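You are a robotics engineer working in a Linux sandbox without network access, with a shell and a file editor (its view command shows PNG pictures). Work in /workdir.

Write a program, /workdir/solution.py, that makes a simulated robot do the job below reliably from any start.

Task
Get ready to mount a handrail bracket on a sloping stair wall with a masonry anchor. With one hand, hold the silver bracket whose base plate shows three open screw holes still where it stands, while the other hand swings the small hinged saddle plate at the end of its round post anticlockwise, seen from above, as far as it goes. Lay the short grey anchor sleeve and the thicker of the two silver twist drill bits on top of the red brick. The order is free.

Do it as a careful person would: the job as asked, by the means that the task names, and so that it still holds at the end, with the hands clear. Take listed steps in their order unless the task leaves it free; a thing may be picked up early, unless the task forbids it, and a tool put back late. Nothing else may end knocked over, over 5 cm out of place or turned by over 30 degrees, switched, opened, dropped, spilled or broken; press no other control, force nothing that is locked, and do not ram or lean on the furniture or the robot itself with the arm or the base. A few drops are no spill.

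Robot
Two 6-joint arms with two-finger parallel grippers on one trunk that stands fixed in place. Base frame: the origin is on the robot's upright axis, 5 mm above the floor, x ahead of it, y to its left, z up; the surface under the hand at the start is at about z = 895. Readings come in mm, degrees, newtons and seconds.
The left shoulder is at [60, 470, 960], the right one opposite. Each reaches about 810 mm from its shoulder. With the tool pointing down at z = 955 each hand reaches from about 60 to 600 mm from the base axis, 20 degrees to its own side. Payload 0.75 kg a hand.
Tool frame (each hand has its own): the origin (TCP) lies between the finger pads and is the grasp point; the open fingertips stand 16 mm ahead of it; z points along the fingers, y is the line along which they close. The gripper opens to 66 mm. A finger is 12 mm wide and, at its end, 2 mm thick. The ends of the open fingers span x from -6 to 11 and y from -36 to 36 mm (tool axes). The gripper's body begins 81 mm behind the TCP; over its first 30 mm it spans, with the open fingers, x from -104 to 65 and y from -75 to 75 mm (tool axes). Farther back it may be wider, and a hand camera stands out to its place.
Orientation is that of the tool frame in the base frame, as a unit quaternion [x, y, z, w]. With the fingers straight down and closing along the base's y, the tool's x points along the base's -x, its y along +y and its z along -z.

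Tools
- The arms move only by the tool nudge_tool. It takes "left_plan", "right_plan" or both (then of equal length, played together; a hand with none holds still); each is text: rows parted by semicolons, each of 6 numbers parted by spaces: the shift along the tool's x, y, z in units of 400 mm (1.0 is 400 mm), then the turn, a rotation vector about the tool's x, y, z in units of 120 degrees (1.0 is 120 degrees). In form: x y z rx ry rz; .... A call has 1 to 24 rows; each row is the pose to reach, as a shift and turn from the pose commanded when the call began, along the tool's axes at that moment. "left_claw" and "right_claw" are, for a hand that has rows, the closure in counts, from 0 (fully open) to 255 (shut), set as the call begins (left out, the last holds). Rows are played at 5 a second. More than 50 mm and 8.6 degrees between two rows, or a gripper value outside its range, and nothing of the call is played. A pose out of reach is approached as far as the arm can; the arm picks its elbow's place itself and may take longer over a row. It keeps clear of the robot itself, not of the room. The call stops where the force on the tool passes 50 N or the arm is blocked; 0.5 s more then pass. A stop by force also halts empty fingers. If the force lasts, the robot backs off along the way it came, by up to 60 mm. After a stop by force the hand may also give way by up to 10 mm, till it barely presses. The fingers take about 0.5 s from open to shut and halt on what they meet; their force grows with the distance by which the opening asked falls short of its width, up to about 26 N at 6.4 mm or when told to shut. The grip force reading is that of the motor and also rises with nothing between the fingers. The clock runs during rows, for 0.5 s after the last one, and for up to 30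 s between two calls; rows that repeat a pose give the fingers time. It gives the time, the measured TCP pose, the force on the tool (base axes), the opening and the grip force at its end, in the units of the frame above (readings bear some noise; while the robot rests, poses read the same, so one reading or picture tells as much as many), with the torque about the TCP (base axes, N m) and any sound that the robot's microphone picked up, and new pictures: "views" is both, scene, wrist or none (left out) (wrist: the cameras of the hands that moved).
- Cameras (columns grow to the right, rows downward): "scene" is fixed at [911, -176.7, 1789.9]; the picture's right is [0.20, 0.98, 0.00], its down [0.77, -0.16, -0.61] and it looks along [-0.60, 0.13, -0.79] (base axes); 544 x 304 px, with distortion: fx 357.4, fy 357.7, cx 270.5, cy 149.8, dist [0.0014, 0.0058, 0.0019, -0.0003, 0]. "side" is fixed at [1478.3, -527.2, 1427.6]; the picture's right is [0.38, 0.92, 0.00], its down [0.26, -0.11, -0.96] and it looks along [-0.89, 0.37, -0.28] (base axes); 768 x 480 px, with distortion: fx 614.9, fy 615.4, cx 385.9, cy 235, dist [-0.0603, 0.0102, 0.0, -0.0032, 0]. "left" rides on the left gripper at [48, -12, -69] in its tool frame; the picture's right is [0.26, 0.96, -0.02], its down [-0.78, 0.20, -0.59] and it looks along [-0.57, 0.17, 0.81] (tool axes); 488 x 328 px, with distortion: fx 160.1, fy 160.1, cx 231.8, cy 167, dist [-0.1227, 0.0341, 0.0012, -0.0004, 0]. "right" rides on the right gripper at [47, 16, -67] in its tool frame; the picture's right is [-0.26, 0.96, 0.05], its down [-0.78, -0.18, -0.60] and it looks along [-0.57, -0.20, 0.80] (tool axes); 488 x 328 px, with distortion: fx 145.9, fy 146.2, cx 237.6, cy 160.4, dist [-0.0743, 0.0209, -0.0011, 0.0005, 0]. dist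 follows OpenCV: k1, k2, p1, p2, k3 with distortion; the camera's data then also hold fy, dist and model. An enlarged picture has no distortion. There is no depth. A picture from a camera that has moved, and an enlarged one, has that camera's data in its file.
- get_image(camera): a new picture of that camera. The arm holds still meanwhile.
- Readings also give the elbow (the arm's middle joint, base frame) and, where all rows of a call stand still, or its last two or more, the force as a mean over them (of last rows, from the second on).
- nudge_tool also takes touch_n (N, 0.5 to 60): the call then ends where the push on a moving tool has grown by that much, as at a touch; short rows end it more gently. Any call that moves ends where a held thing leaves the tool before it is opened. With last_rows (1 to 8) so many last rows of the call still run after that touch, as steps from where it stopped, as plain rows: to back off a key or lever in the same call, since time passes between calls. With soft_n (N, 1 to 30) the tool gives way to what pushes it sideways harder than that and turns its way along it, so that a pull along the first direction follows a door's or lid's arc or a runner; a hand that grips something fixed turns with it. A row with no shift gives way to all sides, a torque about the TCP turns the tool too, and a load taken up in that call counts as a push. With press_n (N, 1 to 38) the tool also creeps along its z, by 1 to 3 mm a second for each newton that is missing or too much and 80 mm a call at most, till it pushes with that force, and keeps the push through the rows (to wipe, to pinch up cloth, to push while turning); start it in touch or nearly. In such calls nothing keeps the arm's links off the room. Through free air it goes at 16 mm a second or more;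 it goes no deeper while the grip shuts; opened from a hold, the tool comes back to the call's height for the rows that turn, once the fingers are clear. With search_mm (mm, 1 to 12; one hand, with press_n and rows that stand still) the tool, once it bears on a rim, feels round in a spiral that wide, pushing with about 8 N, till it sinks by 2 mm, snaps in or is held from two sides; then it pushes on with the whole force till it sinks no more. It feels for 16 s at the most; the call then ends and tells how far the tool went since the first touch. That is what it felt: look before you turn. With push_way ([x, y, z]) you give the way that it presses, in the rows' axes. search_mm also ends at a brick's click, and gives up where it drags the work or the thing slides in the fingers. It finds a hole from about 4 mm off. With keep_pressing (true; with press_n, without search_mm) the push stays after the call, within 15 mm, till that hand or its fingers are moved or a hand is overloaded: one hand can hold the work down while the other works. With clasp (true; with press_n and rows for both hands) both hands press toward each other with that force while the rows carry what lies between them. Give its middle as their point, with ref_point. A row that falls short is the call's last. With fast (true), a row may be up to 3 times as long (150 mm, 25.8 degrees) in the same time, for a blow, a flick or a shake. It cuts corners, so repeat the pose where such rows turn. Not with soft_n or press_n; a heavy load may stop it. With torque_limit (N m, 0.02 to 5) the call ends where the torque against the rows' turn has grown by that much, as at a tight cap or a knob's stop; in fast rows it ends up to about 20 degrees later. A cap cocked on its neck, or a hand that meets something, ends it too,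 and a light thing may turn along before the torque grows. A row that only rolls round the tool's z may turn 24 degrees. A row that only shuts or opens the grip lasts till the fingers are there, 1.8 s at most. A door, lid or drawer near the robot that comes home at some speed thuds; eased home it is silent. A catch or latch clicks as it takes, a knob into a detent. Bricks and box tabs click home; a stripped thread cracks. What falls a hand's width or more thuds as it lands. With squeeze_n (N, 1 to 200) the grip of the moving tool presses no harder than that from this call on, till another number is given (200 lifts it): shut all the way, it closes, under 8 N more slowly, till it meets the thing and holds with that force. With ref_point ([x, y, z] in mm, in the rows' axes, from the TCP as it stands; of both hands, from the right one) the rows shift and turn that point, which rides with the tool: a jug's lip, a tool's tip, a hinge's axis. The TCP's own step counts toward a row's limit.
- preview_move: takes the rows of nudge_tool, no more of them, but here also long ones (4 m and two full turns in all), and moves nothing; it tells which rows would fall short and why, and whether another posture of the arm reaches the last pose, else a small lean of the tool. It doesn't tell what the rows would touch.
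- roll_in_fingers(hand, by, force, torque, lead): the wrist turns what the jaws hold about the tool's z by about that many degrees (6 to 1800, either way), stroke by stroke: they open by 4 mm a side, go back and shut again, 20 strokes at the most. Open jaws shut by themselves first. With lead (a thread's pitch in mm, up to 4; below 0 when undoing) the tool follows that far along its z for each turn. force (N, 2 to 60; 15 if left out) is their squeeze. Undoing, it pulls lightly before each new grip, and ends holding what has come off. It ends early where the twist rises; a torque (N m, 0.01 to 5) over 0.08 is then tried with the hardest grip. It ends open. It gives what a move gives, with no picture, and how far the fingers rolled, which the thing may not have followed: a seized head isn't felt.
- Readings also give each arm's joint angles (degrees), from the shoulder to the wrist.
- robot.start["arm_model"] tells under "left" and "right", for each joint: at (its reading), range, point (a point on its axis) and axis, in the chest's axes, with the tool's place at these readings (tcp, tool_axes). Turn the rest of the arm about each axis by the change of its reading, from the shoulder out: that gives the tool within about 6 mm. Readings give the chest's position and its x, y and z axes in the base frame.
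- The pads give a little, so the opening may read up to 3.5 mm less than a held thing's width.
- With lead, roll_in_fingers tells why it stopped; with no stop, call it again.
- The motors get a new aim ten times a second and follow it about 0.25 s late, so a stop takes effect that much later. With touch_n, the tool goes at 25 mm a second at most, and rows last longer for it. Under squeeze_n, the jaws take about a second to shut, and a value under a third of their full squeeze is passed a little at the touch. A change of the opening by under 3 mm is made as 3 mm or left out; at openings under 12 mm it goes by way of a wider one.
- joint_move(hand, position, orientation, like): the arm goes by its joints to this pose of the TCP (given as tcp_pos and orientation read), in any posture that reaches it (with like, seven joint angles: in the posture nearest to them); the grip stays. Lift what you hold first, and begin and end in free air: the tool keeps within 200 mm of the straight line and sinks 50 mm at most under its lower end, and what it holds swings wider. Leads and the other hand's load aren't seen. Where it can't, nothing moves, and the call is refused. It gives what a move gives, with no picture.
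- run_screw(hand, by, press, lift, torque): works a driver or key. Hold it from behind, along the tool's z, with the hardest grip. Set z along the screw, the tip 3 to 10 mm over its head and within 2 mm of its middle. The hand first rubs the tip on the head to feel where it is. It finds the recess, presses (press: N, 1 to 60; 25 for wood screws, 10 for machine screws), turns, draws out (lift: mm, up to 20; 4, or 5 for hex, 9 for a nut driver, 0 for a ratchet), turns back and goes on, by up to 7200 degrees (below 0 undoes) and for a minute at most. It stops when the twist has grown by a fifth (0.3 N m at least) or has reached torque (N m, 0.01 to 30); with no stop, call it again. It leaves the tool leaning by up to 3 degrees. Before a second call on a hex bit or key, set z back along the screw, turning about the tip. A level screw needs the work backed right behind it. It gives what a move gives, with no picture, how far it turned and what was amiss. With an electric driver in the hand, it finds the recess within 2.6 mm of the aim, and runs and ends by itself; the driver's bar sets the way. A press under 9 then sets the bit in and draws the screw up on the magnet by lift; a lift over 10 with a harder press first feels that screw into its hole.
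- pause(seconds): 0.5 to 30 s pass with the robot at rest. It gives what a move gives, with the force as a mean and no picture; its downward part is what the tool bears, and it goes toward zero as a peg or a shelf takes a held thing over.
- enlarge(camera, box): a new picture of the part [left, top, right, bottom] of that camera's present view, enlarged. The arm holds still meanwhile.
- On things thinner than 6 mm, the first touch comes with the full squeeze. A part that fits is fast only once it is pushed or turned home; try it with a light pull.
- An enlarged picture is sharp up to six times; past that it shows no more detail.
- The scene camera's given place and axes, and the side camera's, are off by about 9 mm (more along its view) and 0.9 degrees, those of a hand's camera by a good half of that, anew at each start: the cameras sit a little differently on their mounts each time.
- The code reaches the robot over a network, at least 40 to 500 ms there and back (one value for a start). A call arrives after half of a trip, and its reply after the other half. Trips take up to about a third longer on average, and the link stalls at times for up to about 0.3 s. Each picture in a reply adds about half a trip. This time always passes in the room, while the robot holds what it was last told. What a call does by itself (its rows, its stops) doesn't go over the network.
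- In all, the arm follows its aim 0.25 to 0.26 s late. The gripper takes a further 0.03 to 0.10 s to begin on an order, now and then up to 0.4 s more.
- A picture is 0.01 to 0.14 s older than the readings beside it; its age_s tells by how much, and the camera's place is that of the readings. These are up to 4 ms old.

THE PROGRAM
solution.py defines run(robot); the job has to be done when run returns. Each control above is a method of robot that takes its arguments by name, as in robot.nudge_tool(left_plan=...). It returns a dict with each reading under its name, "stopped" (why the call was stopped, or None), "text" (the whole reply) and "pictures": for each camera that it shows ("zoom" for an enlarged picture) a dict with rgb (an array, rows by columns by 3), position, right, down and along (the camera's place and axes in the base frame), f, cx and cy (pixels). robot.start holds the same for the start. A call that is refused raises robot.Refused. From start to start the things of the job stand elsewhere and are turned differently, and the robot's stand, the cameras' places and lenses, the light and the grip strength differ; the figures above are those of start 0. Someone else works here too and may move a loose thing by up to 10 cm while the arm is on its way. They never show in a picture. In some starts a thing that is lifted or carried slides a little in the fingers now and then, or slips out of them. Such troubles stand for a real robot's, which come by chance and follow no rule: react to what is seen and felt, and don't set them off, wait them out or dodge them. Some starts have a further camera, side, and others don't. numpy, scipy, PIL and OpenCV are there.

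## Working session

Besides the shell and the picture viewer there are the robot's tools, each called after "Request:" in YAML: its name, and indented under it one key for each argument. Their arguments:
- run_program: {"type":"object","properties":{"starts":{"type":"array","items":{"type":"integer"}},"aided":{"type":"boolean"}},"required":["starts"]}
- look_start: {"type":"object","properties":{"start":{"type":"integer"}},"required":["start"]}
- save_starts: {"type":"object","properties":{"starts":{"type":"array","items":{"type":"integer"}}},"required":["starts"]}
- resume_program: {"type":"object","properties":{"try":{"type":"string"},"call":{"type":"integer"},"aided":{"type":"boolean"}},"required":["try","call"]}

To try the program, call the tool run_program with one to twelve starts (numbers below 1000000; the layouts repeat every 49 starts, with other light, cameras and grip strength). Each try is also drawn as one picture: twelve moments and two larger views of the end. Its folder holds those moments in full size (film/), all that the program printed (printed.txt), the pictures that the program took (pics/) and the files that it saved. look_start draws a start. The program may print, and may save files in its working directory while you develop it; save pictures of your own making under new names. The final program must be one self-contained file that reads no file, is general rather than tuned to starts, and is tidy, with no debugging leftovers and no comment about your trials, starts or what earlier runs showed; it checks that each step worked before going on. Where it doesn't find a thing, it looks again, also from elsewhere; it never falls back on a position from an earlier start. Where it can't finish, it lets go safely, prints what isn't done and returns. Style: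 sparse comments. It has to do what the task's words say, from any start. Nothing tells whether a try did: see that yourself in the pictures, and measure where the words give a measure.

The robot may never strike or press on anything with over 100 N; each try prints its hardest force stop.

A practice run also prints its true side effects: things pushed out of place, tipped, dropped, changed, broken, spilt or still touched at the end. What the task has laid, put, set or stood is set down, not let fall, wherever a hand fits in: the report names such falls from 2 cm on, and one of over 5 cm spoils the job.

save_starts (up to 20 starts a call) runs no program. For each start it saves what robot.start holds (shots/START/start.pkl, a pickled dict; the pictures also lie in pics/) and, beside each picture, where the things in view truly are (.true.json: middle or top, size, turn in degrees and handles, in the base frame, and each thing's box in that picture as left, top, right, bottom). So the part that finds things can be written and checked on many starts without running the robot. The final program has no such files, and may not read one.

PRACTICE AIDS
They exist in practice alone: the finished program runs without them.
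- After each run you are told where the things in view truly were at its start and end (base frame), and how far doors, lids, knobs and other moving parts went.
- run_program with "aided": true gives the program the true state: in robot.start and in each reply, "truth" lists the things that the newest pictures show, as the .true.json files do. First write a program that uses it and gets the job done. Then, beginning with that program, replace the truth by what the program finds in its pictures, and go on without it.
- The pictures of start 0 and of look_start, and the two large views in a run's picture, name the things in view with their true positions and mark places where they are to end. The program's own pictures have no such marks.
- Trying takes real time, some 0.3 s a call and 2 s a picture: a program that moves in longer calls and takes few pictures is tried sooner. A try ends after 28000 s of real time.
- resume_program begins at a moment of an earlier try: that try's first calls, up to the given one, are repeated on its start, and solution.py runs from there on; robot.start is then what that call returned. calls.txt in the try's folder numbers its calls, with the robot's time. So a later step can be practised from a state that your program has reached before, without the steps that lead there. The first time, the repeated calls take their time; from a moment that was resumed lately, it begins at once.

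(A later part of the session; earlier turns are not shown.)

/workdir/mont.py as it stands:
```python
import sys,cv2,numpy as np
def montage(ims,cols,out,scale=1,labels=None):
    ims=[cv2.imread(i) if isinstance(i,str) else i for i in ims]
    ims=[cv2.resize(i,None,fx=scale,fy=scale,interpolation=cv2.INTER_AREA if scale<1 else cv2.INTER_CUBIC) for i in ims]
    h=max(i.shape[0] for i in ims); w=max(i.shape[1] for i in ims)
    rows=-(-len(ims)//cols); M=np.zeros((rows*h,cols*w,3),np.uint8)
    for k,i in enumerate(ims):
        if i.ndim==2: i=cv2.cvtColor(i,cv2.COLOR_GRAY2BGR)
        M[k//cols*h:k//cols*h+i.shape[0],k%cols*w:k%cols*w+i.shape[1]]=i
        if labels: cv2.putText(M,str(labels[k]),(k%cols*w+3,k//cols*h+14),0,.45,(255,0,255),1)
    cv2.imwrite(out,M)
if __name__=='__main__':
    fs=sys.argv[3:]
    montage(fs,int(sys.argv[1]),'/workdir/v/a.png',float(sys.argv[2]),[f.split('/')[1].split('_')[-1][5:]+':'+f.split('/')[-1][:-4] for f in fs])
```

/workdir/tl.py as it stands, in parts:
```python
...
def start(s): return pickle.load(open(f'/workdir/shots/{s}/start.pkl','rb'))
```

View /workdir/v/a.png

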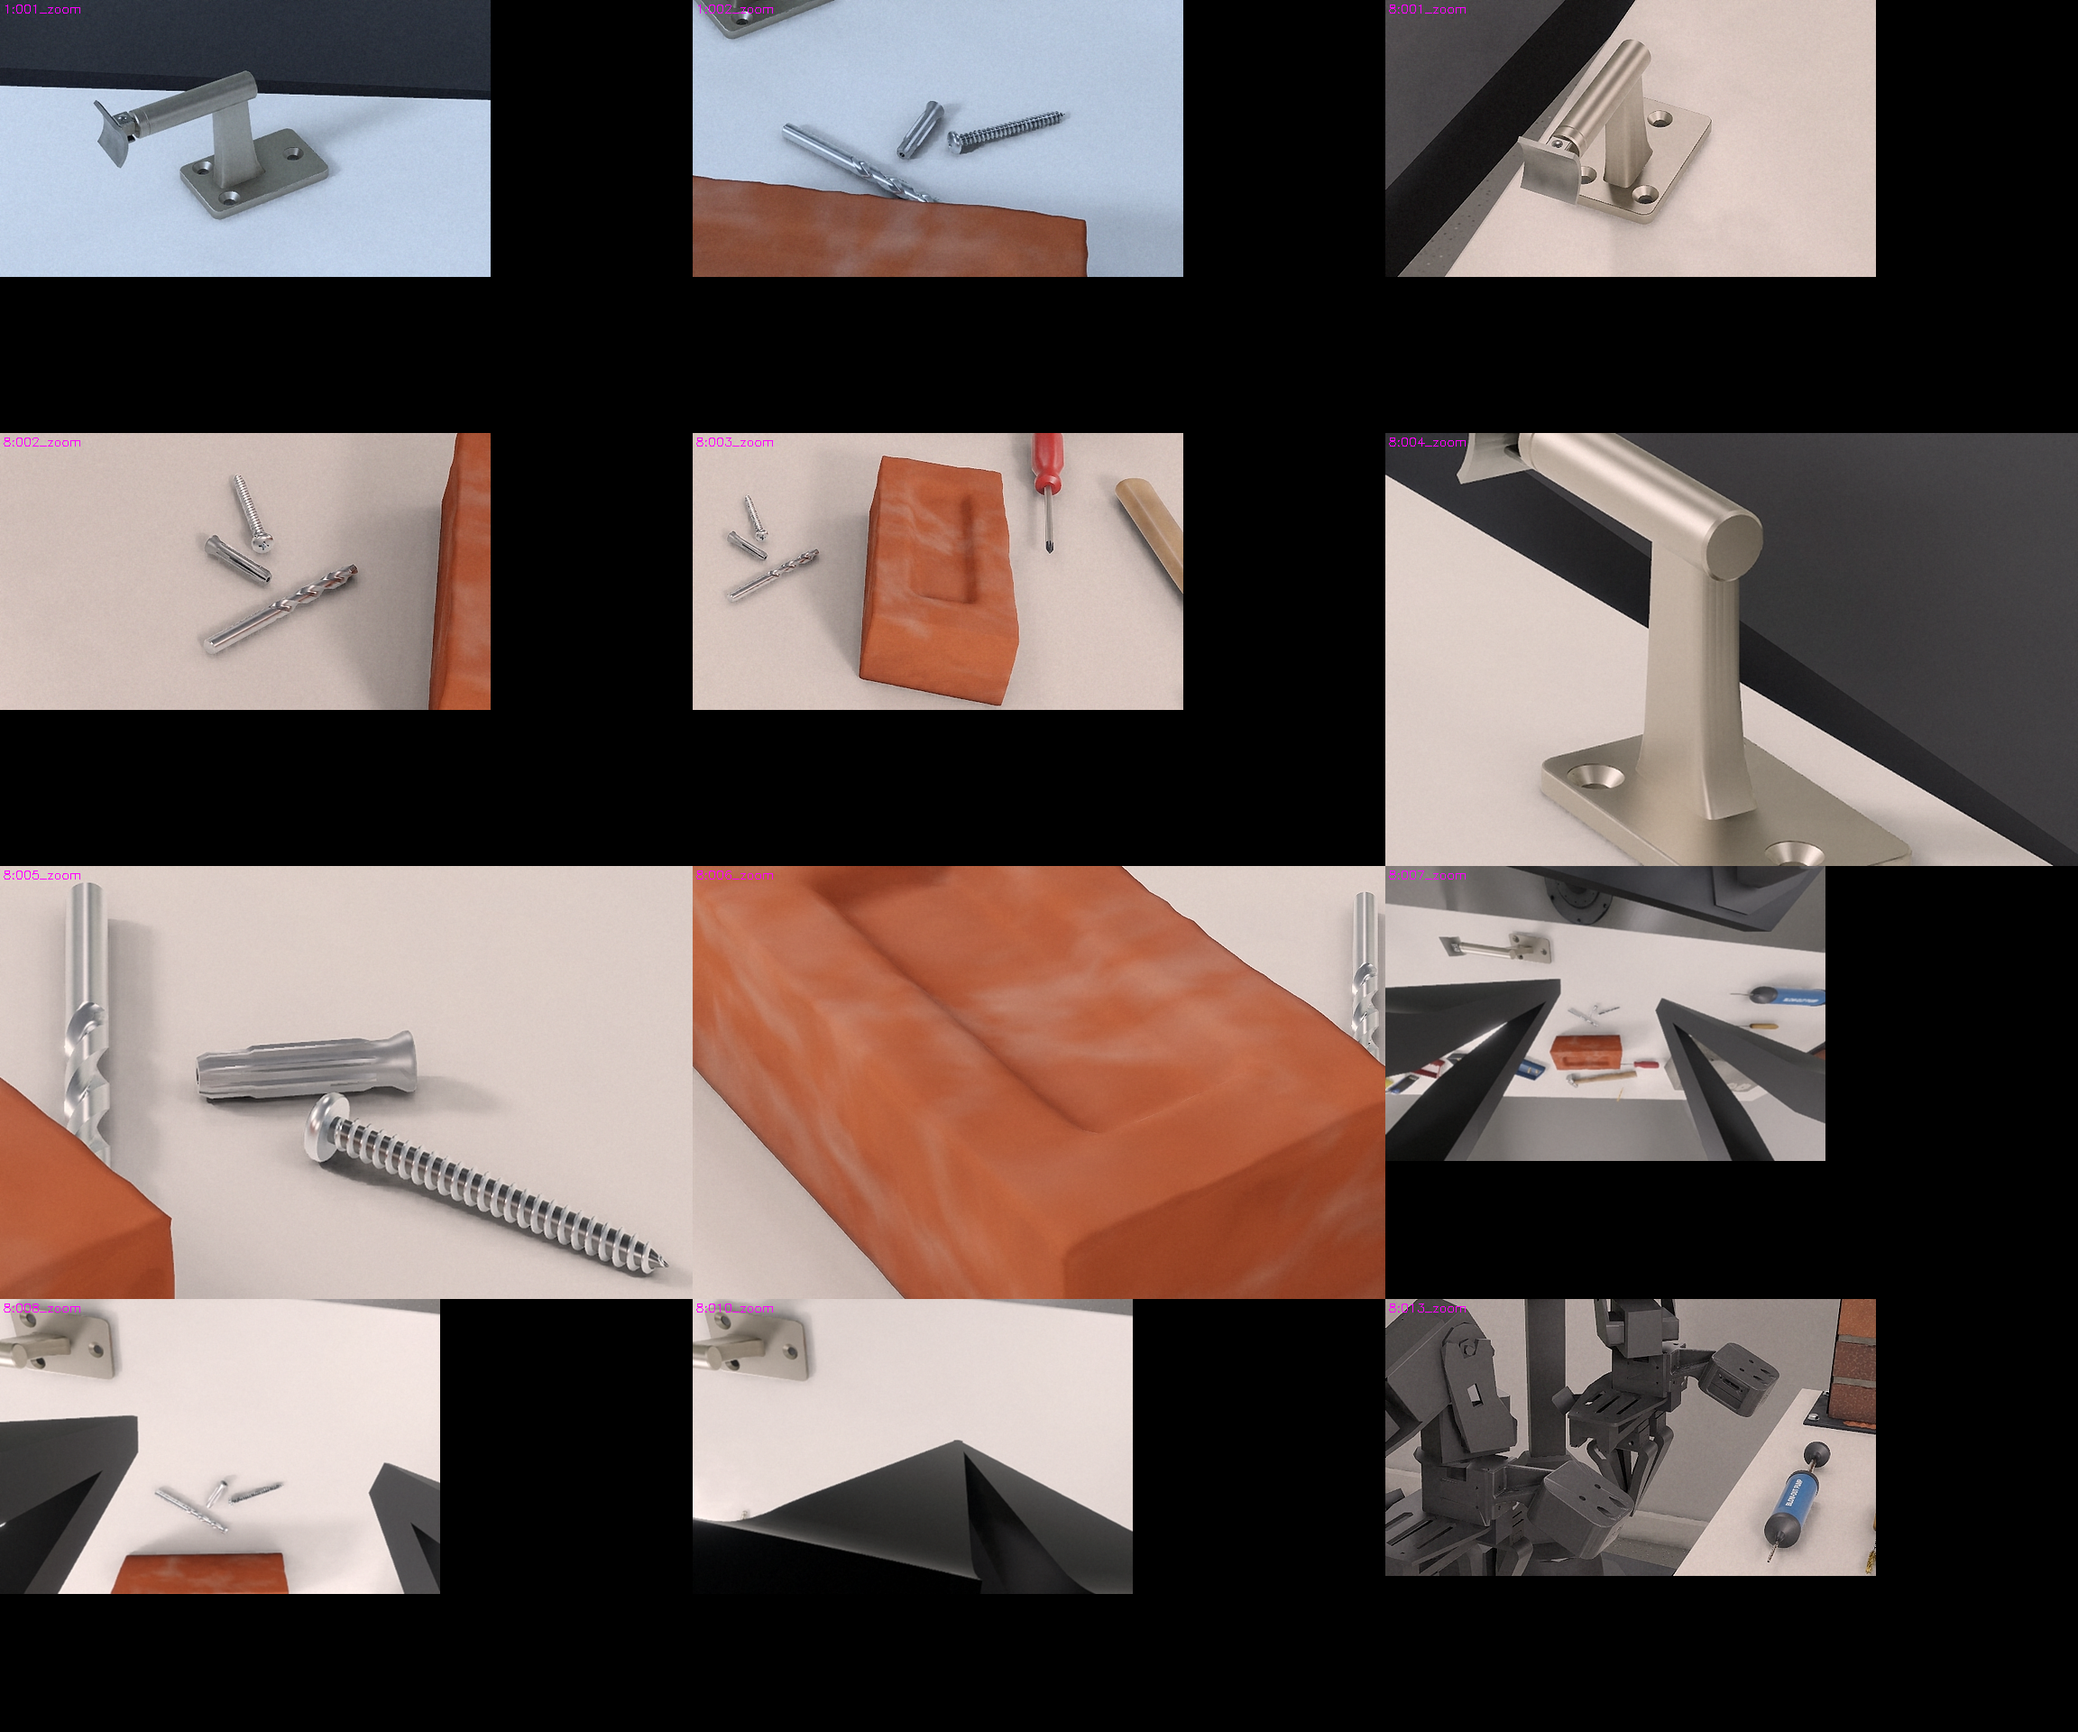

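```bash
cd /workdir; cat > solution.py <<'E'
import numpy as np, pickle
from scipy.spatial.transform import Rotation as Rot
np.set_printoptions(precision=1,suppress=True,linewidth=200)
def Rz(a): return Rot.from_euler('z',a,degrees=True).as_matrix()
def Ry(a): return Rot.from_euler('y',a,degrees=True).as_matrix()
def run(robot):
    T={t['name']:t for t in robot.start['truth']}
    S=dict(robot.start); log=[]
    h='left'
    def pose(): return np.array(S[h+'_tcp_pos']),Rot.from_quat(S[h+'_orientation']).as_matrix()
    cmd=[pose()[0],Ry(180)]
    def go(p,R,step=30,tag='',hold=0,**kw):
        d=cmd[1].T@(np.array(p)-cmd[0]); w=Rot.from_matrix(cmd[1].T@R).as_rotvec(degrees=True)
        n=int(max(1,np.ceil(np.linalg.norm(d)/step),np.ceil(np.linalg.norm(w)/7)))
        rows=[np.r_[d/400,w/120]*min(1,(i+1)/n) for i in range(n+hold)]
        r=robot.nudge_tool(**{h+'_plan':';'.join(' '.join('%.5f'%v for v in x) for x in rows)},**kw)
        S.update(r); cmd[0]=np.array(p,float); cmd[1]=R
        m=pose()
        print(tag,'cmd',cmd[0],'err',m[0]-cmd[0],Rot.from_matrix(m[1]@R.T).as_rotvec(degrees=True),'F',S[h+'_wrist_force'],r['stopped'] or '')
        log.append((tag,cmd[0],R,{k:v for k,v in r.items() if k!='pictures'}))
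        return r
    def zoom(box): robot.enlarge(camera=h,box=box)
    b=np.array(T['bare handrail bracket']['centre']); z0=T['brick']['foot_top_z'][0]
    D=Ry(180)
    p=np.array([b[0]+20,b[1]-10,z0+130])
    go(p,D,tag='big',views='wrist'); zoom([140,30,330,160])
    go(p,D,tag='hold',hold=4)
    for ax in (2,0):
        for s in (2,4,6,8,6,4,2,0,-2,-4,-6,-8,0):
            q=p.copy(); q[ax]+=s; go(q,D,tag='ax%d %d'%(ax,s))
    for R in (Rz(60)@D,Rz(140)@D,Rz(60)@D,Rz(-60)@D,Rz(-45)@Ry(150),Rz(45)@Ry(200)):
        go(p,R,tag='rot',views='wrist'); zoom([120,20,360,200])
    k=np.array(T['brick']['centre'])
    for q,top in (([b[0]+30,b[1]+170],z0),(k[:2],z0+65)):
        go([q[0],q[1],z0+130],Rz(-30)@Ry(165 if top>z0 else 180),tag='over',left_claw=200,views='wrist')
        for dz in (20,14,10,7,4,2,0,-2,-4,-7,-10,-14,-18,-10,-4,2,8,60):
            go([q[0],q[1],top+16+dz],cmd[1],tag='dz %d'%dz)
    pickle.dump(log,open('log.pkl','wb'))
E
```

```text
(no output)
```

Request:
run_program:
  starts: [0]
  aided: true

```text
start 0: the program ran to its end; ended at 86 s after 79 calls; force stops 0; side effects: none; picture: runs/004_start0/film.png
truly, at the start (base frame, mm): bare handrail bracket middle [303.0, 136.0, 932.0], turned 172.0 degrees; bracket saddle middle [294.0, 70.0, 961.0], turned to -0.0 degrees (shut -40.0, open 40.0); lead anchor middle [445.0, 239.0, 899.0], turned -114.0 degrees; brick middle [610.0, 236.0, 927.0], turned 102.0 degrees; thick masonry bit middle [475.0, 213.0, 899.0], turned -30.0 degrees; drill speed slider middle [451.0, -412.0, 1138.0], slid to 0.0 (shut 0.0, open 12.0); hammer drill middle [458.0, -409.0, 1035.0], turned 116.0 degrees; drill direction switch middle [471.0, -402.0, 1075.0], slid to -0.0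 (shut -5.0, open 5.0); drill trigger middle [488.0, -394.0, 1057.0], slid to -0.0 (shut 0.0, open 8.0); drill mode collar middle [509.0, -384.0, 1105.0], turned to 45.0 degrees (shut 0.0, open 90.0); pointed pan-head screw middle [439.0, 284.0, 899.0], turned 27.0 degrees; drill chuck middle [539.0, -369.0, 1105.0], turned to 0.0 degrees (shut 0.0, open 150.0); safety goggles middle [426.0, -609.0, 931.0], turned 107.0 degrees; battery pack middle [478.0, -399.0, 919.0], turned 116.0 degrees; pack release button middle [530.0, -373.0, 914.0], turned to -0.0 degrees (shut 0.0, open 12.0); machine screw middle [526.0, 57.0, 898.0], turned 85.0 degrees
truly, at the end (base frame, mm): bare handrail bracket middle [303.0, 136.0, 932.0], turned 172.0 degrees; bracket saddle middle [294.0, 70.0, 961.0], turned to -0.0 degrees (shut -40.0, open 40.0); lead anchor middle [445.0, 239.0, 899.0], turned -114.0 degrees; brick middle [595.0, 224.0, 927.0], turned 100.0 degrees; thick masonry bit middle [475.0, 213.0, 899.0], turned -30.0 degrees; drill speed slider middle [451.0, -412.0, 1138.0], slid to 0.0 (shut 0.0, open 12.0); machine screw middle [526.0, 57.0, 898.0], turned 85.0 degrees; hammer drill middle [458.0, -409.0, 1035.0], turned 116.0 degrees; drill direction switch middle [471.0, -402.0, 1075.0], slid to -0.0 (shut -5.0, open 5.0); machine screw middle [519.0, 33.0, 898.0], turned 67.0 degrees; pointed pan-head screw middle [439.0, 284.0, 899.0], turned 27.0 degrees; drill trigger middle [488.0, -394.0, 1057.0], slid to -0.0 (shut 0.0, open 8.0); hammer middle [772.0, 315.0, 910.0], turned -73.0 degrees; drill mode collar middle [509.0, -384.0, 1105.0], turned to 45.0 degrees (shut 0.0, open 90.0); drill chuck middle [539.0, -369.0, 1105.0], turned to 0.0 degrees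 (shut 0.0, open 150.0); brass anchor middle [790.0, 40.0, 903.0], turned -100.0 degrees
truly, parts that move: bracket saddle turns from -40 (shut) to 40 (open) degrees: -0 at the start, -0 to -0 on the way, -0 at the end; drill speed slider slides from 0 (shut) to 12 (open) mm: 0 at the start, 0 to 0 on the way, 0 at the end; drill direction switch slides from -5 (shut) to 5 (open) mm: -0 at the start, -0 to -0 on the way, -0 at the end; drill trigger slides from 0 (shut) to 8 (open) mm: -0 at the start, -0 to -0 on the way, -0 at the end; drill mode collar turns from 0 (shut) to 90 (open) degrees: 45 at the start, 45 to 45 on the way, 45 at the end; drill chuck turns from 0 (shut) to 150 (open) degrees: 0 at the start, 0 to 0 on the way, 0 at the end; pack release button turns from 0 (shut) to 12 (open) degrees: -0 at the start, -0 to -0 on the way, -0 at the end

dz -10 cmd [333. 306. 901.] err [ 53.7 -10.9  11. ] [ -0.4  -0.1 -17.1] F [0.0, 0.5, 21.2] 
dz -14 cmd [333. 306. 897.] err [ 53.7 -10.8  14.9] [ -0.4  -0.6 -17.2] F [-0.4, 1.3, 28.5] 
dz -18 cmd [333. 306. 893.] err [ 53.8 -10.7  18.9] [ -0.6  -0.8 -17.2] F [-2.9, 2.4, 35.8] 
dz -10 cmd [333. 306. 901.] err [ 53.6 -10.7  11. ] [ -0.5  -0.7 -17.2] F [-12.5, 5.4, 14.9] 
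dz -4 cmd [333. 306. 907.] err [ 53.4 -10.9   5. ] [ -0.4  -0.2 -17.2] F [-9.3, 3.8, 3.2] 
dz 2 cmd [333. 306. 913.] err [50.8 -9.3 -0.6] [ -0.2   0.8 -17.1] F [-9.2, 4.5, -2.9] 
dz 8 cmd [333. 306. 919.] err [50.5 -9.2 -4. ] [  0.1   1.2 -17.1] F [-5.6, 3.8, -5.3] 
dz 60 cmd [333. 306. 971.] err [ 52.2  -9.9 -12.9] [  0.3   2.2 -17. ] F [0.0, -0.6, -7.7] 
over cmd [ 610.  236. 1025.] err [-37.3 -53.2 -15.3] [  2.4   3.6 -17.1] F [-13.1, 5.5, -2.5] 
dz 20 cmd [610. 236. 996.] err [-34.  -48.5 -19.4] [  2.4   4.  -16.7] F [22.8, -10.1, 11.2] 
dz 14 cmd [610. 236. 990.] err [-33.9 -48.1 -13.3] [  2.    3.3 -16.7] F [22.5, -9.2, 13.6] 
dz 10 cmd [610. 236. 986.] err [-33.8 -47.7  -9.5] [  1.9   2.8 -16.6] F [22.2, -9.1, 15.7] 
dz 7 cmd [610. 236. 983.] err [-33.9 -48.1  -6.6] [  1.8   2.4 -16.6] F [21.1, -8.1, 16.9] 
dz 4 cmd [610. 236. 980.] err [-33.8 -48.5  -3.6] [  1.7   2.2 -16.6] F [20.2, -7.7, 18.8] 
dz 2 cmd [610. 236. 978.] err [-33.5 -48.3  -1.6] [  1.6   2.  -16.6] F [20.1, -8.7, 17.9] 
dz 0 cmd [610. 236. 976.] err [-33.5 -48.    0.4] [  1.5   1.6 -16.6] F [19.8, -8.3, 18.7] 
dz -2 cmd [610. 236. 974.] err [-33.  -47.7   2.3] [  1.5   1.4 -16.5] F [19.5, -6.6, 19.3] 
dz -4 cmd [610. 236. 972.] err [-32.9 -47.6   4.3] [  1.6   1.2 -16.5] F [19.1, -8.4, 20.3] 
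dz -7 cmd [610. 236. 969.] err [-32.5 -47.2   7.3] [  1.5   1.  -16.4] F [18.9, -6.5, 21.8] 
dz -10 cmd [610. 236. 966.] err [-32.3 -47.1  10.1] [  1.4   0.5 -16.4] F [18.2, -6.5, 23.3] 
dz -14 cmd [610. 236. 962.] err [-32.4 -46.7  14. ] [  1.1   0.1 -16.3] F [18.0, -6.1, 25.2] 
dz -18 cmd [610. 236. 958.] err [-32.  -48.2  18.3] [  1.2  -0.3 -16.3] F [15.4, -5.0, 27.1] 
dz -10 cmd [610. 236. 966.] err [-34.  -48.9  10.4] [  1.3   0.2 -16.6] F [-14.2, 7.4, 9.5] 
dz -4 cmd [610. 236. 972.] err [-35.4 -49.6   4.5] [  1.5   0.8 -16.8] F [-14.8, 8.4, 6.9] 
dz 2 cmd [610. 236. 978.] err [-37.3 -50.5  -1.3] [  1.8   1.9 -16.9] F [-18.5, 8.9, 1.6] 
dz 8 cmd [610. 236. 984.] err [-38.6 -51.6  -7.2] [  2.1   2.5 -17.1] F [-21.4, 11.8, -2.6] 
dz 60 cmd [ 610.  236. 1036.] err [-36.5 -52.5 -24.8] [  2.5   3.4 -17. ] F [-8.7, 4.1, -0.3]
```

```bash
cd /workdir; d=$(ls -d runs/* | tail -1); cut -c1-130 $d/printed.txt | head -64; python3 mont.py 4 0.9 $(ls $d/pics/*.png | tail -n +5)
```

```text
big cmd [ 323.  126. 1025.] err [-2.3  3.8  0. ] [0.7 0.3 0.1] F [-8.2, 12.4, -4.4] 
hold cmd [ 323.  126. 1025.] err [-1.8  2.8 -0.6] [0.7 0.3 0.1] F [-8.6, 11.7, -4.8] 
ax2 2 cmd [ 323.  126. 1027.] err [-1.5  2.2 -1.7] [0.5 0.3 0.1] F [-7.7, 12.4, -6.2] 
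ax2 4 cmd [ 323.  126. 1029.] err [-1.2  1.  -0.5] [0.3 0.2 0.1] F [-9.4, 12.7, -6.4] 
ax2 6 cmd [ 323.  126. 1031.] err [-1.5  1.3 -2.3] [0.5 0.3 0.1] F [-8.1, 11.4, -6.6] 
ax2 8 cmd [ 323.  126. 1033.] err [-1.3  1.6 -2.4] [0.5 0.3 0.1] F [-7.3, 11.7, -4.9] 
ax2 6 cmd [ 323.  126. 1031.] err [-1.3  1.5 -0.1] [0.5 0.3 0.1] F [-6.3, 7.7, -3.0] 
ax2 4 cmd [ 323.  126. 1029.] err [-0.6  0.5  1.5] [0.3 0.1 0.1] F [1.7, -2.3, 5.1] 
ax2 2 cmd [ 323.  126. 1027.] err [-0.5  0.3  2.2] [0.2 0.1 0.1] F [1.9, -3.4, 6.1] 
ax2 0 cmd [ 323.  126. 1025.] err [-0.9  0.5  1.6] [0.3 0.1 0.1] F [3.1, -3.6, 6.2] 
ax2 -2 cmd [ 323.  126. 1023.] err [-0.4  0.   3.4] [0.1 0.  0.1] F [1.5, -2.2, 5.8] 
ax2 -4 cmd [ 323.  126. 1021.] err [-0.6  0.5  3.3] [0.2 0.  0.1] F [0.9, -0.3, 5.2] 
ax2 -6 cmd [ 323.  126. 1019.] err [-0.7  0.4  3.5] [0.1 0.  0.1] F [1.7, -1.9, 4.6] 
ax2 -8 cmd [ 323.  126. 1017.] err [-0.7  0.2  3.3] [0.1 0.  0. ] F [1.0, -2.7, 5.2] 
ax2 0 cmd [ 323.  126. 1025.] err [-1.6  1.5 -2. ] [0.6 0.3 0. ] F [-9.1, 11.1, -6.3] 
ax0 2 cmd [ 325.  126. 1025.] err [-2.1  1.2  0.1] [0.3 0.2 0. ] F [-9.5, 11.5, -7.0] 
ax0 4 cmd [ 327.  126. 1025.] err [-2.8  0.7  0.2] [0.3 0.1 0. ] F [-10.3, 12.5, -6.6] 
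ax0 6 cmd [ 329.  126. 1025.] err [-3.1  0.6  0.3] [0.3 0.2 0. ] F [-10.2, 11.3, -6.8] 
ax0 8 cmd [ 331.  126. 1025.] err [-2.6  1.3  0.4] [0.3 0.2 0. ] F [-11.6, 11.7, -6.5] 
ax0 6 cmd [ 329.  126. 1025.] err [-0.5  1.4  0.4] [0.3 0.2 0. ] F [-5.6, 6.6, -1.9] 
ax0 4 cmd [ 327.  126. 1025.] err [1.5 1.5 0.3] [0.3 0.2 0. ] F [0.2, 1.2, 2.8] 
ax0 2 cmd [ 325.  126. 1025.] err [ 1.1  0.7 -0.7] [0.5 0.3 0.1] F [5.3, -5.4, 6.6] 
ax0 0 cmd [ 323.  126. 1025.] err [ 1.8  0.  -1.3] [0.5 0.3 0.1] F [5.0, -6.2, 6.3] 
ax0 -2 cmd [ 321.  126. 1025.] err [ 0.8 -0.1 -4.5] [0.9 0.6 0.1] F [7.6, -9.1, 5.4] 
ax0 -4 cmd [ 319.  126. 1025.] err [ 2.   0.7 -6.6] [1.1 0.7 0. ] F [9.3, -10.6, 4.3] 
ax0 -6 cmd [ 317.  126. 1025.] err [ 2.  -0.1 -8.2] [1.3 0.8 0.1] F [10.5, -12.1, 5.1] 
ax0 -8 cmd [ 315.  126. 1025.] err [  2.2   0.1 -10.1] [1.5 1.  0.1] F [12.2, -13.4, 4.4] 
ax0 0 cmd [ 323.  126. 1025.] err [-2.2 -0.1 -6.9] [1.  0.7 0. ] F [-6.2, 6.3, -7.3] 
rot cmd [ 323.  126. 1025.] err [-1.5  1.  -6.1] [ 1.1  0.8 -0.4] F [-3.0, 4.0, -4.2] 
rot cmd [ 323.  126. 1025.] err [-0.8  1.  -5.1] [  0.9   0.9 -19.3] F [-6.5, 8.5, -6.9] 
rot cmd [ 323.  126. 1025.] err [ 0.3  1.  -3.8] [  0.9   0.8 -16.8] F [-4.0, 3.4, -2.4] 
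rot cmd [ 323.  126. 1025.] err [ 0.4  1.  -3.8] [  0.9   0.8 -16.8] F [-4.4, 4.6, -3.7] 
rot cmd [ 323.  126. 1025.] err [ 0.8 -0.9 -8.9] [  1.5   1.4 -17.4] F [8.1, -10.4, 2.8] 
rot cmd [ 323.  126. 1025.] err [ 0.   1.4 -0.8] [  0.5   0.4 -17.6] F [-13.1, 11.0, -5.5] 
over cmd [ 333.  306. 1025.] err [ 53.6 -13.   -5.5] [  0.3   1.9 -17. ] F [12.8, -9.1, 4.1] 
dz 20 cmd [333. 306. 931.] err [ 52.3 -10.4   5.8] [ -0.3   0.2 -17. ] F [1.1, -1.7, 5.1] 
dz 14 cmd [333. 306. 925.] err [ 52.1 -10.1   5. ] [ -0.4   0.2 -17. ] F [2.2, -1.6, 5.9] 
dz 10 cmd [333. 306. 921.] err [ 53.4 -10.8   4.6] [ -0.3   0.2 -17. ] F [2.3, -1.8, 5.3] 
dz 7 cmd [333. 306. 918.] err [ 53.4 -10.8   4.4] [ -0.3   0.2 -17. ] F [1.7, -1.9, 5.7] 
dz 4 cmd [333. 306. 915.] err [ 53.4 -10.7   4.4] [ -0.3   0.2 -17. ] F [1.8, -1.6, 6.2] 
dz 2 cmd [333. 306. 913.] err [ 53.1 -10.7   3.8] [ -0.3   0.2 -17. ] F [1.8, -1.0, 5.4] 
dz 0 cmd [333. 306. 911.] err [ 53.  -10.6   4. ] [ -0.3   0.2 -17. ] F [0.7, -1.9, 5.8] 
dz -2 cmd [333. 306. 909.] err [ 53.5 -10.9   4.1] [ -0.3   0.2 -17. ] F [0.8, -1.6, 5.0] 
dz -4 cmd [333. 306. 907.] err [ 53.5 -11.1   5. ] [ -0.4   0.2 -17. ] F [2.0, -2.4, 9.0] 
dz -7 cmd [333. 306. 904.] err [ 53.6 -11.    8. ] [ -0.3   0.1 -17. ] F [2.2, -0.9, 16.1] 
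dz -10 cmd [333. 306. 901.] err [ 53.7 -10.9  11. ] [ -0.4  -0.1 -17.1] F [0.0, 0.5, 21.2] 
dz -14 cmd [333. 306. 897.] err [ 53.7 -10.8  14.9] [ -0.4  -0.6 -17.2] F [-0.4, 1.3, 28.5] 
dz -18 cmd [333. 306. 893.] err [ 53.8 -10.7  18.9] [ -0.6  -0.8 -17.2] F [-2.9, 2.4, 35.8] 
dz -10 cmd [333. 306. 901.] err [ 53.6 -10.7  11. ] [ -0.5  -0.7 -17.2] F [-12.5, 5.4, 14.9] 
dz -4 cmd [333. 306. 907.] err [ 53.4 -10.9   5. ] [ -0.4  -0.2 -17.2] F [-9.3, 3.8, 3.2] 
dz 2 cmd [333. 306. 913.] err [50.8 -9.3 -0.6] [ -0.2   0.8 -17.1] F [-9.2, 4.5, -2.9] 
dz 8 cmd [333. 306. 919.] err [50.5 -9.2 -4. ] [  0.1   1.2 -17.1] F [-5.6, 3.8, -5.3] 
dz 60 cmd [333. 306. 971.] err [ 52.2  -9.9 -12.9] [  0.3   2.2 -17. ] F [0.0, -0.6, -7.7] 
over cmd [ 610.  236. 1025.] err [-37.3 -53.2 -15.3] [  2.4   3.6 -17.1] F [-13.1, 5.5, -2.5] 
dz 20 cmd [610. 236. 996.] err [-34.  -48.5 -19.4] [  2.4   4.  -16.7] F [22.8, -10.1, 11.2] 
dz 14 cmd [610. 236. 990.] err [-33.9 -48.1 -13.3] [  2.    3.3 -16.7] F [22.5, -9.2, 13.6] 
dz 10 cmd [610. 236. 986.] err [-33.8 -47.7  -9.5] [  1.9   2.8 -16.6] F [22.2, -9.1, 15.7] 
dz 7 cmd [610. 236. 983.] err [-33.9 -48.1  -6.6] [  1.8   2.4 -16.6] F [21.1, -8.1, 16.9] 
dz 4 cmd [610. 236. 980.] err [-33.8 -48.5  -3.6] [  1.7   2.2 -16.6] F [20.2, -7.7, 18.8] 
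dz 2 cmd [610. 236. 978.] err [-33.5 -48.3  -1.6] [  1.6   2.  -16.6] F [20.1, -8.7, 17.9] 
dz 0 cmd [610. 236. 976.] err [-33.5 -48.    0.4] [  1.5   1.6 -16.6] F [19.8, -8.3, 18.7] 
dz -2 cmd [610. 236. 974.] err [-33.  -47.7   2.3] [  1.5   1.4 -16.5] F [19.5, -6.6, 19.3] 
dz -4 cmd [610. 236. 972.] err [-32.9 -47.6   4.3] [  1.6   1.2 -16.5] F [19.1, -8.4, 20.3] 
dz -7 cmd [610. 236. 969.] err [-32.5 -47.2   7.3] [  1.5   1.  -16.4] F [18.9, -6.5, 21.8] 
```

View /workdir/v/a.png

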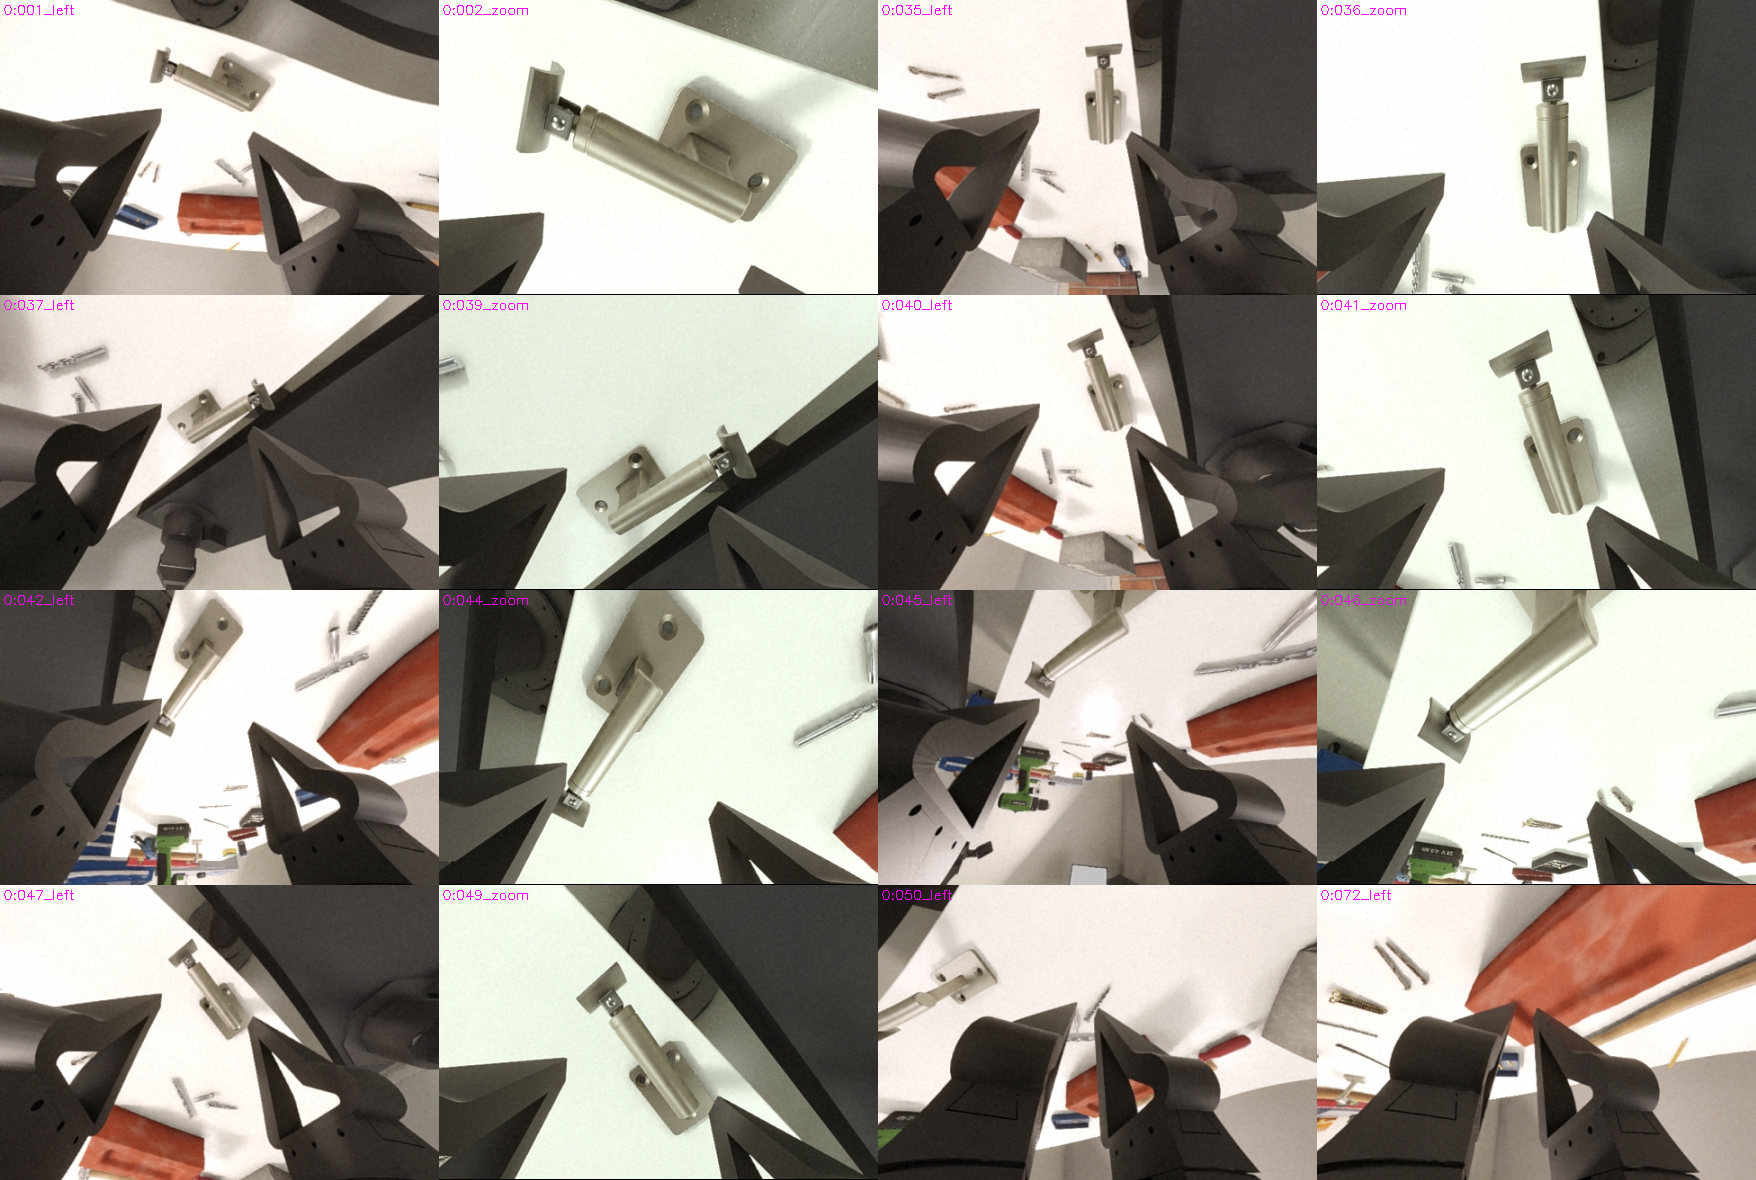

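```bash
cd /workdir; cat > kin.py <<'E'
import numpy as np
from scipy.spatial.transform import Rotation


def turn(vector):
    return Rotation.from_rotvec(vector, degrees=True).as_matrix()


def turn_of(matrix):
    return Rotation.from_matrix(matrix).as_rotvec(degrees=True)


def about_z(angle):
    c, s = np.cos(np.radians(angle)), np.sin(np.radians(angle))
    return np.array([[c, -s, 0], [s, c, 0], [0, 0, 1]])


def about_y(angle):
    c, s = np.cos(np.radians(angle)), np.sin(np.radians(angle))
    return np.array([[c, 0, s], [0, 1, 0], [-s, 0, c]])


def heading(v):
    return np.degrees(np.arctan2(v[1], v[0]))


class Linkage:
    """Waist, shoulder, elbow and a spherical wrist; both arms in the right arm's signs."""

    def __init__(self, start, side):
        model = start['arm_model'][side]
        used = [0, 1, 3, 4, 5, 6]
        mirror = np.sign(model['axis'][0][2])
        self.used, self.signs = used, np.array([mirror, 1, 1, mirror, 1, mirror])
        self.limits = np.sort(np.array(model['range'])[used] * self.signs[:, None], axis=1)
        at = np.array(model['at'])[used] * self.signs
        shoulder, elbow, wrist = (np.array(model['point'][i]) for i in (1, 3, 5))
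        self.shoulder = shoulder + start['chest position']
        self.upper = np.linalg.norm(elbow - shoulder)
        self.fore = np.linalg.norm(wrist - elbow)
        self.hand = np.linalg.norm(model['tcp'] - wrist)
        upper = about_z(-at[0]) @ (elbow - shoulder)
        self.crank = heading(upper[[2, 0]]) - at[1]

    def forward(self, q):
        waist = about_z(q[0])
        fore = waist @ about_y(q[1] + q[2])
        axes = fore @ about_z(q[3]) @ about_y(q[4]) @ about_z(q[5])
        elbow = self.shoulder + self.upper * (waist @ about_y(q[1] + self.crank))[:, 2]
        return elbow + self.fore * fore[:, 2] + self.hand * axes[:, 2], axes

    def inverse(self, place, axes, near, margin=0.0):
        """Joint angles nearest to near for this pose, or None."""
        wrist = place - self.hand * axes[:, 2] - self.shoulder
        span = np.linalg.norm(wrist)
        cosine = (span ** 2 - self.upper ** 2 - self.fore ** 2) / (2 * self.upper * self.fore)
        if abs(cosine) >= 1:
            return None
        bend = np.arccos(cosine)
        slope = heading([wrist[2], np.hypot(*wrist[:2])])
        upper = slope - heading([self.upper + self.fore * cosine, self.fore * np.sin(bend)])
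        arm = [heading(wrist), upper - self.crank, np.degrees(bend) + self.crank]
        m = (about_z(arm[0]) @ about_y(arm[1] + arm[2])).T @ axes
        pitch = np.degrees(np.arccos(np.clip(m[2, 2], -1, 1)))
        options = [np.array(arm + [heading(s * m[:2, 2]), s * pitch, heading([-s * m[2, 0], s * m[2, 1]])])
                   for s in (1, -1)]
        q = min(options, key=lambda o: np.abs(o - near)[3:5].sum())
        inside = (q >= self.limits[:, 0] + margin) & (q <= self.limits[:, 1] - margin)
        return q if inside.all() else None
E
cat kin.py > solution.py; cat >> solution.py <<'E'
import pickle
def run(robot):
    T={t['name']:t for t in robot.start['truth']}
    S=dict(robot.start); log=[]
    rng=np.random.default_rng(1)
    b=np.array(T['bare handrail bracket']['centre']); z0=T['brick']['foot_top_z'][0]
    for h in('left','right'):
        L=Linkage(robot.start,h)
        def pose(): return np.array(S[h+'_tcp_pos']),Rotation.from_quat(S[h+'_orientation']).as_matrix()
        cmd=[pose()[0],about_y(180)]
        c0=robot.start['pictures'][h]; p0,R0=np.array(robot.start[h+'_tcp_pos']),Rotation.from_quat(robot.start[h+'_orientation']).as_matrix()
        cp=R0.T@(c0['position']-p0); cR=R0.T@np.c_[c0['right'],c0['down'],c0['along']]
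        q=L.inverse(*cmd,np.array([0,0,0,0,90,0])); home=q.copy()
        def go(q1,tag,hold=0,**kw):
            nonlocal q
            p1,R1=L.forward(q1)
            n=int(max(1,np.ceil(np.linalg.norm(p1-cmd[0])/25),np.ceil(np.linalg.norm(q1-q)/5)))
            rows=[]
            for i in range(n+hold):
                p,R=L.forward(q+(q1-q)*min(1,(i+1)/n))
                rows.append((p,R))
            while rows:
                part,rows=rows[:24],rows[24:]
                r=robot.nudge_tool(**{h+'_plan':';'.join(' '.join('%.6f'%v for v in np.r_[cmd[1].T@(p-cmd[0])/400,turn_of(cmd[1].T@R)/120]) for p,R in part)},**kw)
                cmd[:]=part[-1]
            S.update(r); q=q1.copy()
            if r['stopped'] or 'short' in r['text']: print(tag,r['stopped'],[l for l in r['text'].split('\n') if 'short' in l])
            log.append((h,tag,q1.copy(),{k:v for k,v in r.items() if k not in('pictures','text')}))
        def zoom(pt,rad):
            p,R=pose(); d=(R@cR).T@(pt-p-R@cp); x=d[:2]/d[2]; r2=x@x; x=x*(1+c0['dist'][0]*r2+c0['dist'][1]*r2*r2)
            u=x*c0['f']+[c0['cx'],c0['cy']]; w=c0['f']*rad/d[2]; H,W=c0['rgb'].shape[:2]
            r=robot.enlarge(camera=h,box=[int(max(0,u[0]-w*1.3)),int(max(0,u[1]-w)),int(min(W,u[0]+w*1.3)),int(min(H,u[1]+w))])
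            log.append((h,'pic',r['pictures']['zoom'],dict(S,pictures=None,truth=r['truth'])))
        if h=='right' and cmd[0][1]<-300:
            go(L.inverse(np.array([280,-150,1160.]),about_y(180),q),'via')
        k=0
        while k<9:
            a=heading(b-L.shoulder)
            R=about_z(a)@turn([rng.uniform(-25,25),rng.uniform(-40,5),0])@about_y(180)@about_z(rng.uniform(-160,160))
            p=b+[0,0,20]-R[:,2]*60+rng.uniform(-15,15,3)+R[:,0]*10; p[2]=z0+135
            q1=L.inverse(p,R,np.array([0,0,0,0,90,0]),8)
            if q1 is None or q1[2]<35 or q1[4]<20: continue
            k+=1
            go(q1,'big',hold=1); go(q1,'hold',hold=2); zoom(b+[0,0,5],80)
            for j in range(3):
                q2=q1+rng.choice([-1,1],6)*rng.uniform(.3,1.5,6)
                go(q2,'small',hold=1)
        for k in range(10):
            while True:
                a=rng.uniform(-10,30)*(-1 if h=='left' else 1)+(30 if h=='right' else 0)
                p=L.shoulder+about_z(a)@[rng.uniform(450,720),0,0]; p[2]=z0+rng.uniform(150,200)
                q1=L.inverse(p,about_z(a)@about_y(180-rng.uniform(0,45)),np.array([0,0,0,0,90,0]),8)
                if q1 is not None and q1[2]>30: break
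            go(q1,'far',hold=1)
            go(q1+rng.choice([-1,1],6)*rng.uniform(.3,1.5,6),'small',hold=1)
        if h=='left': go(L.inverse(np.array([300,400,1160.]),about_y(180),q),'via')
    pickle.dump((dict(robot.start),log),open('log.pkl','wb'))
E
```

```text
(no output)
```

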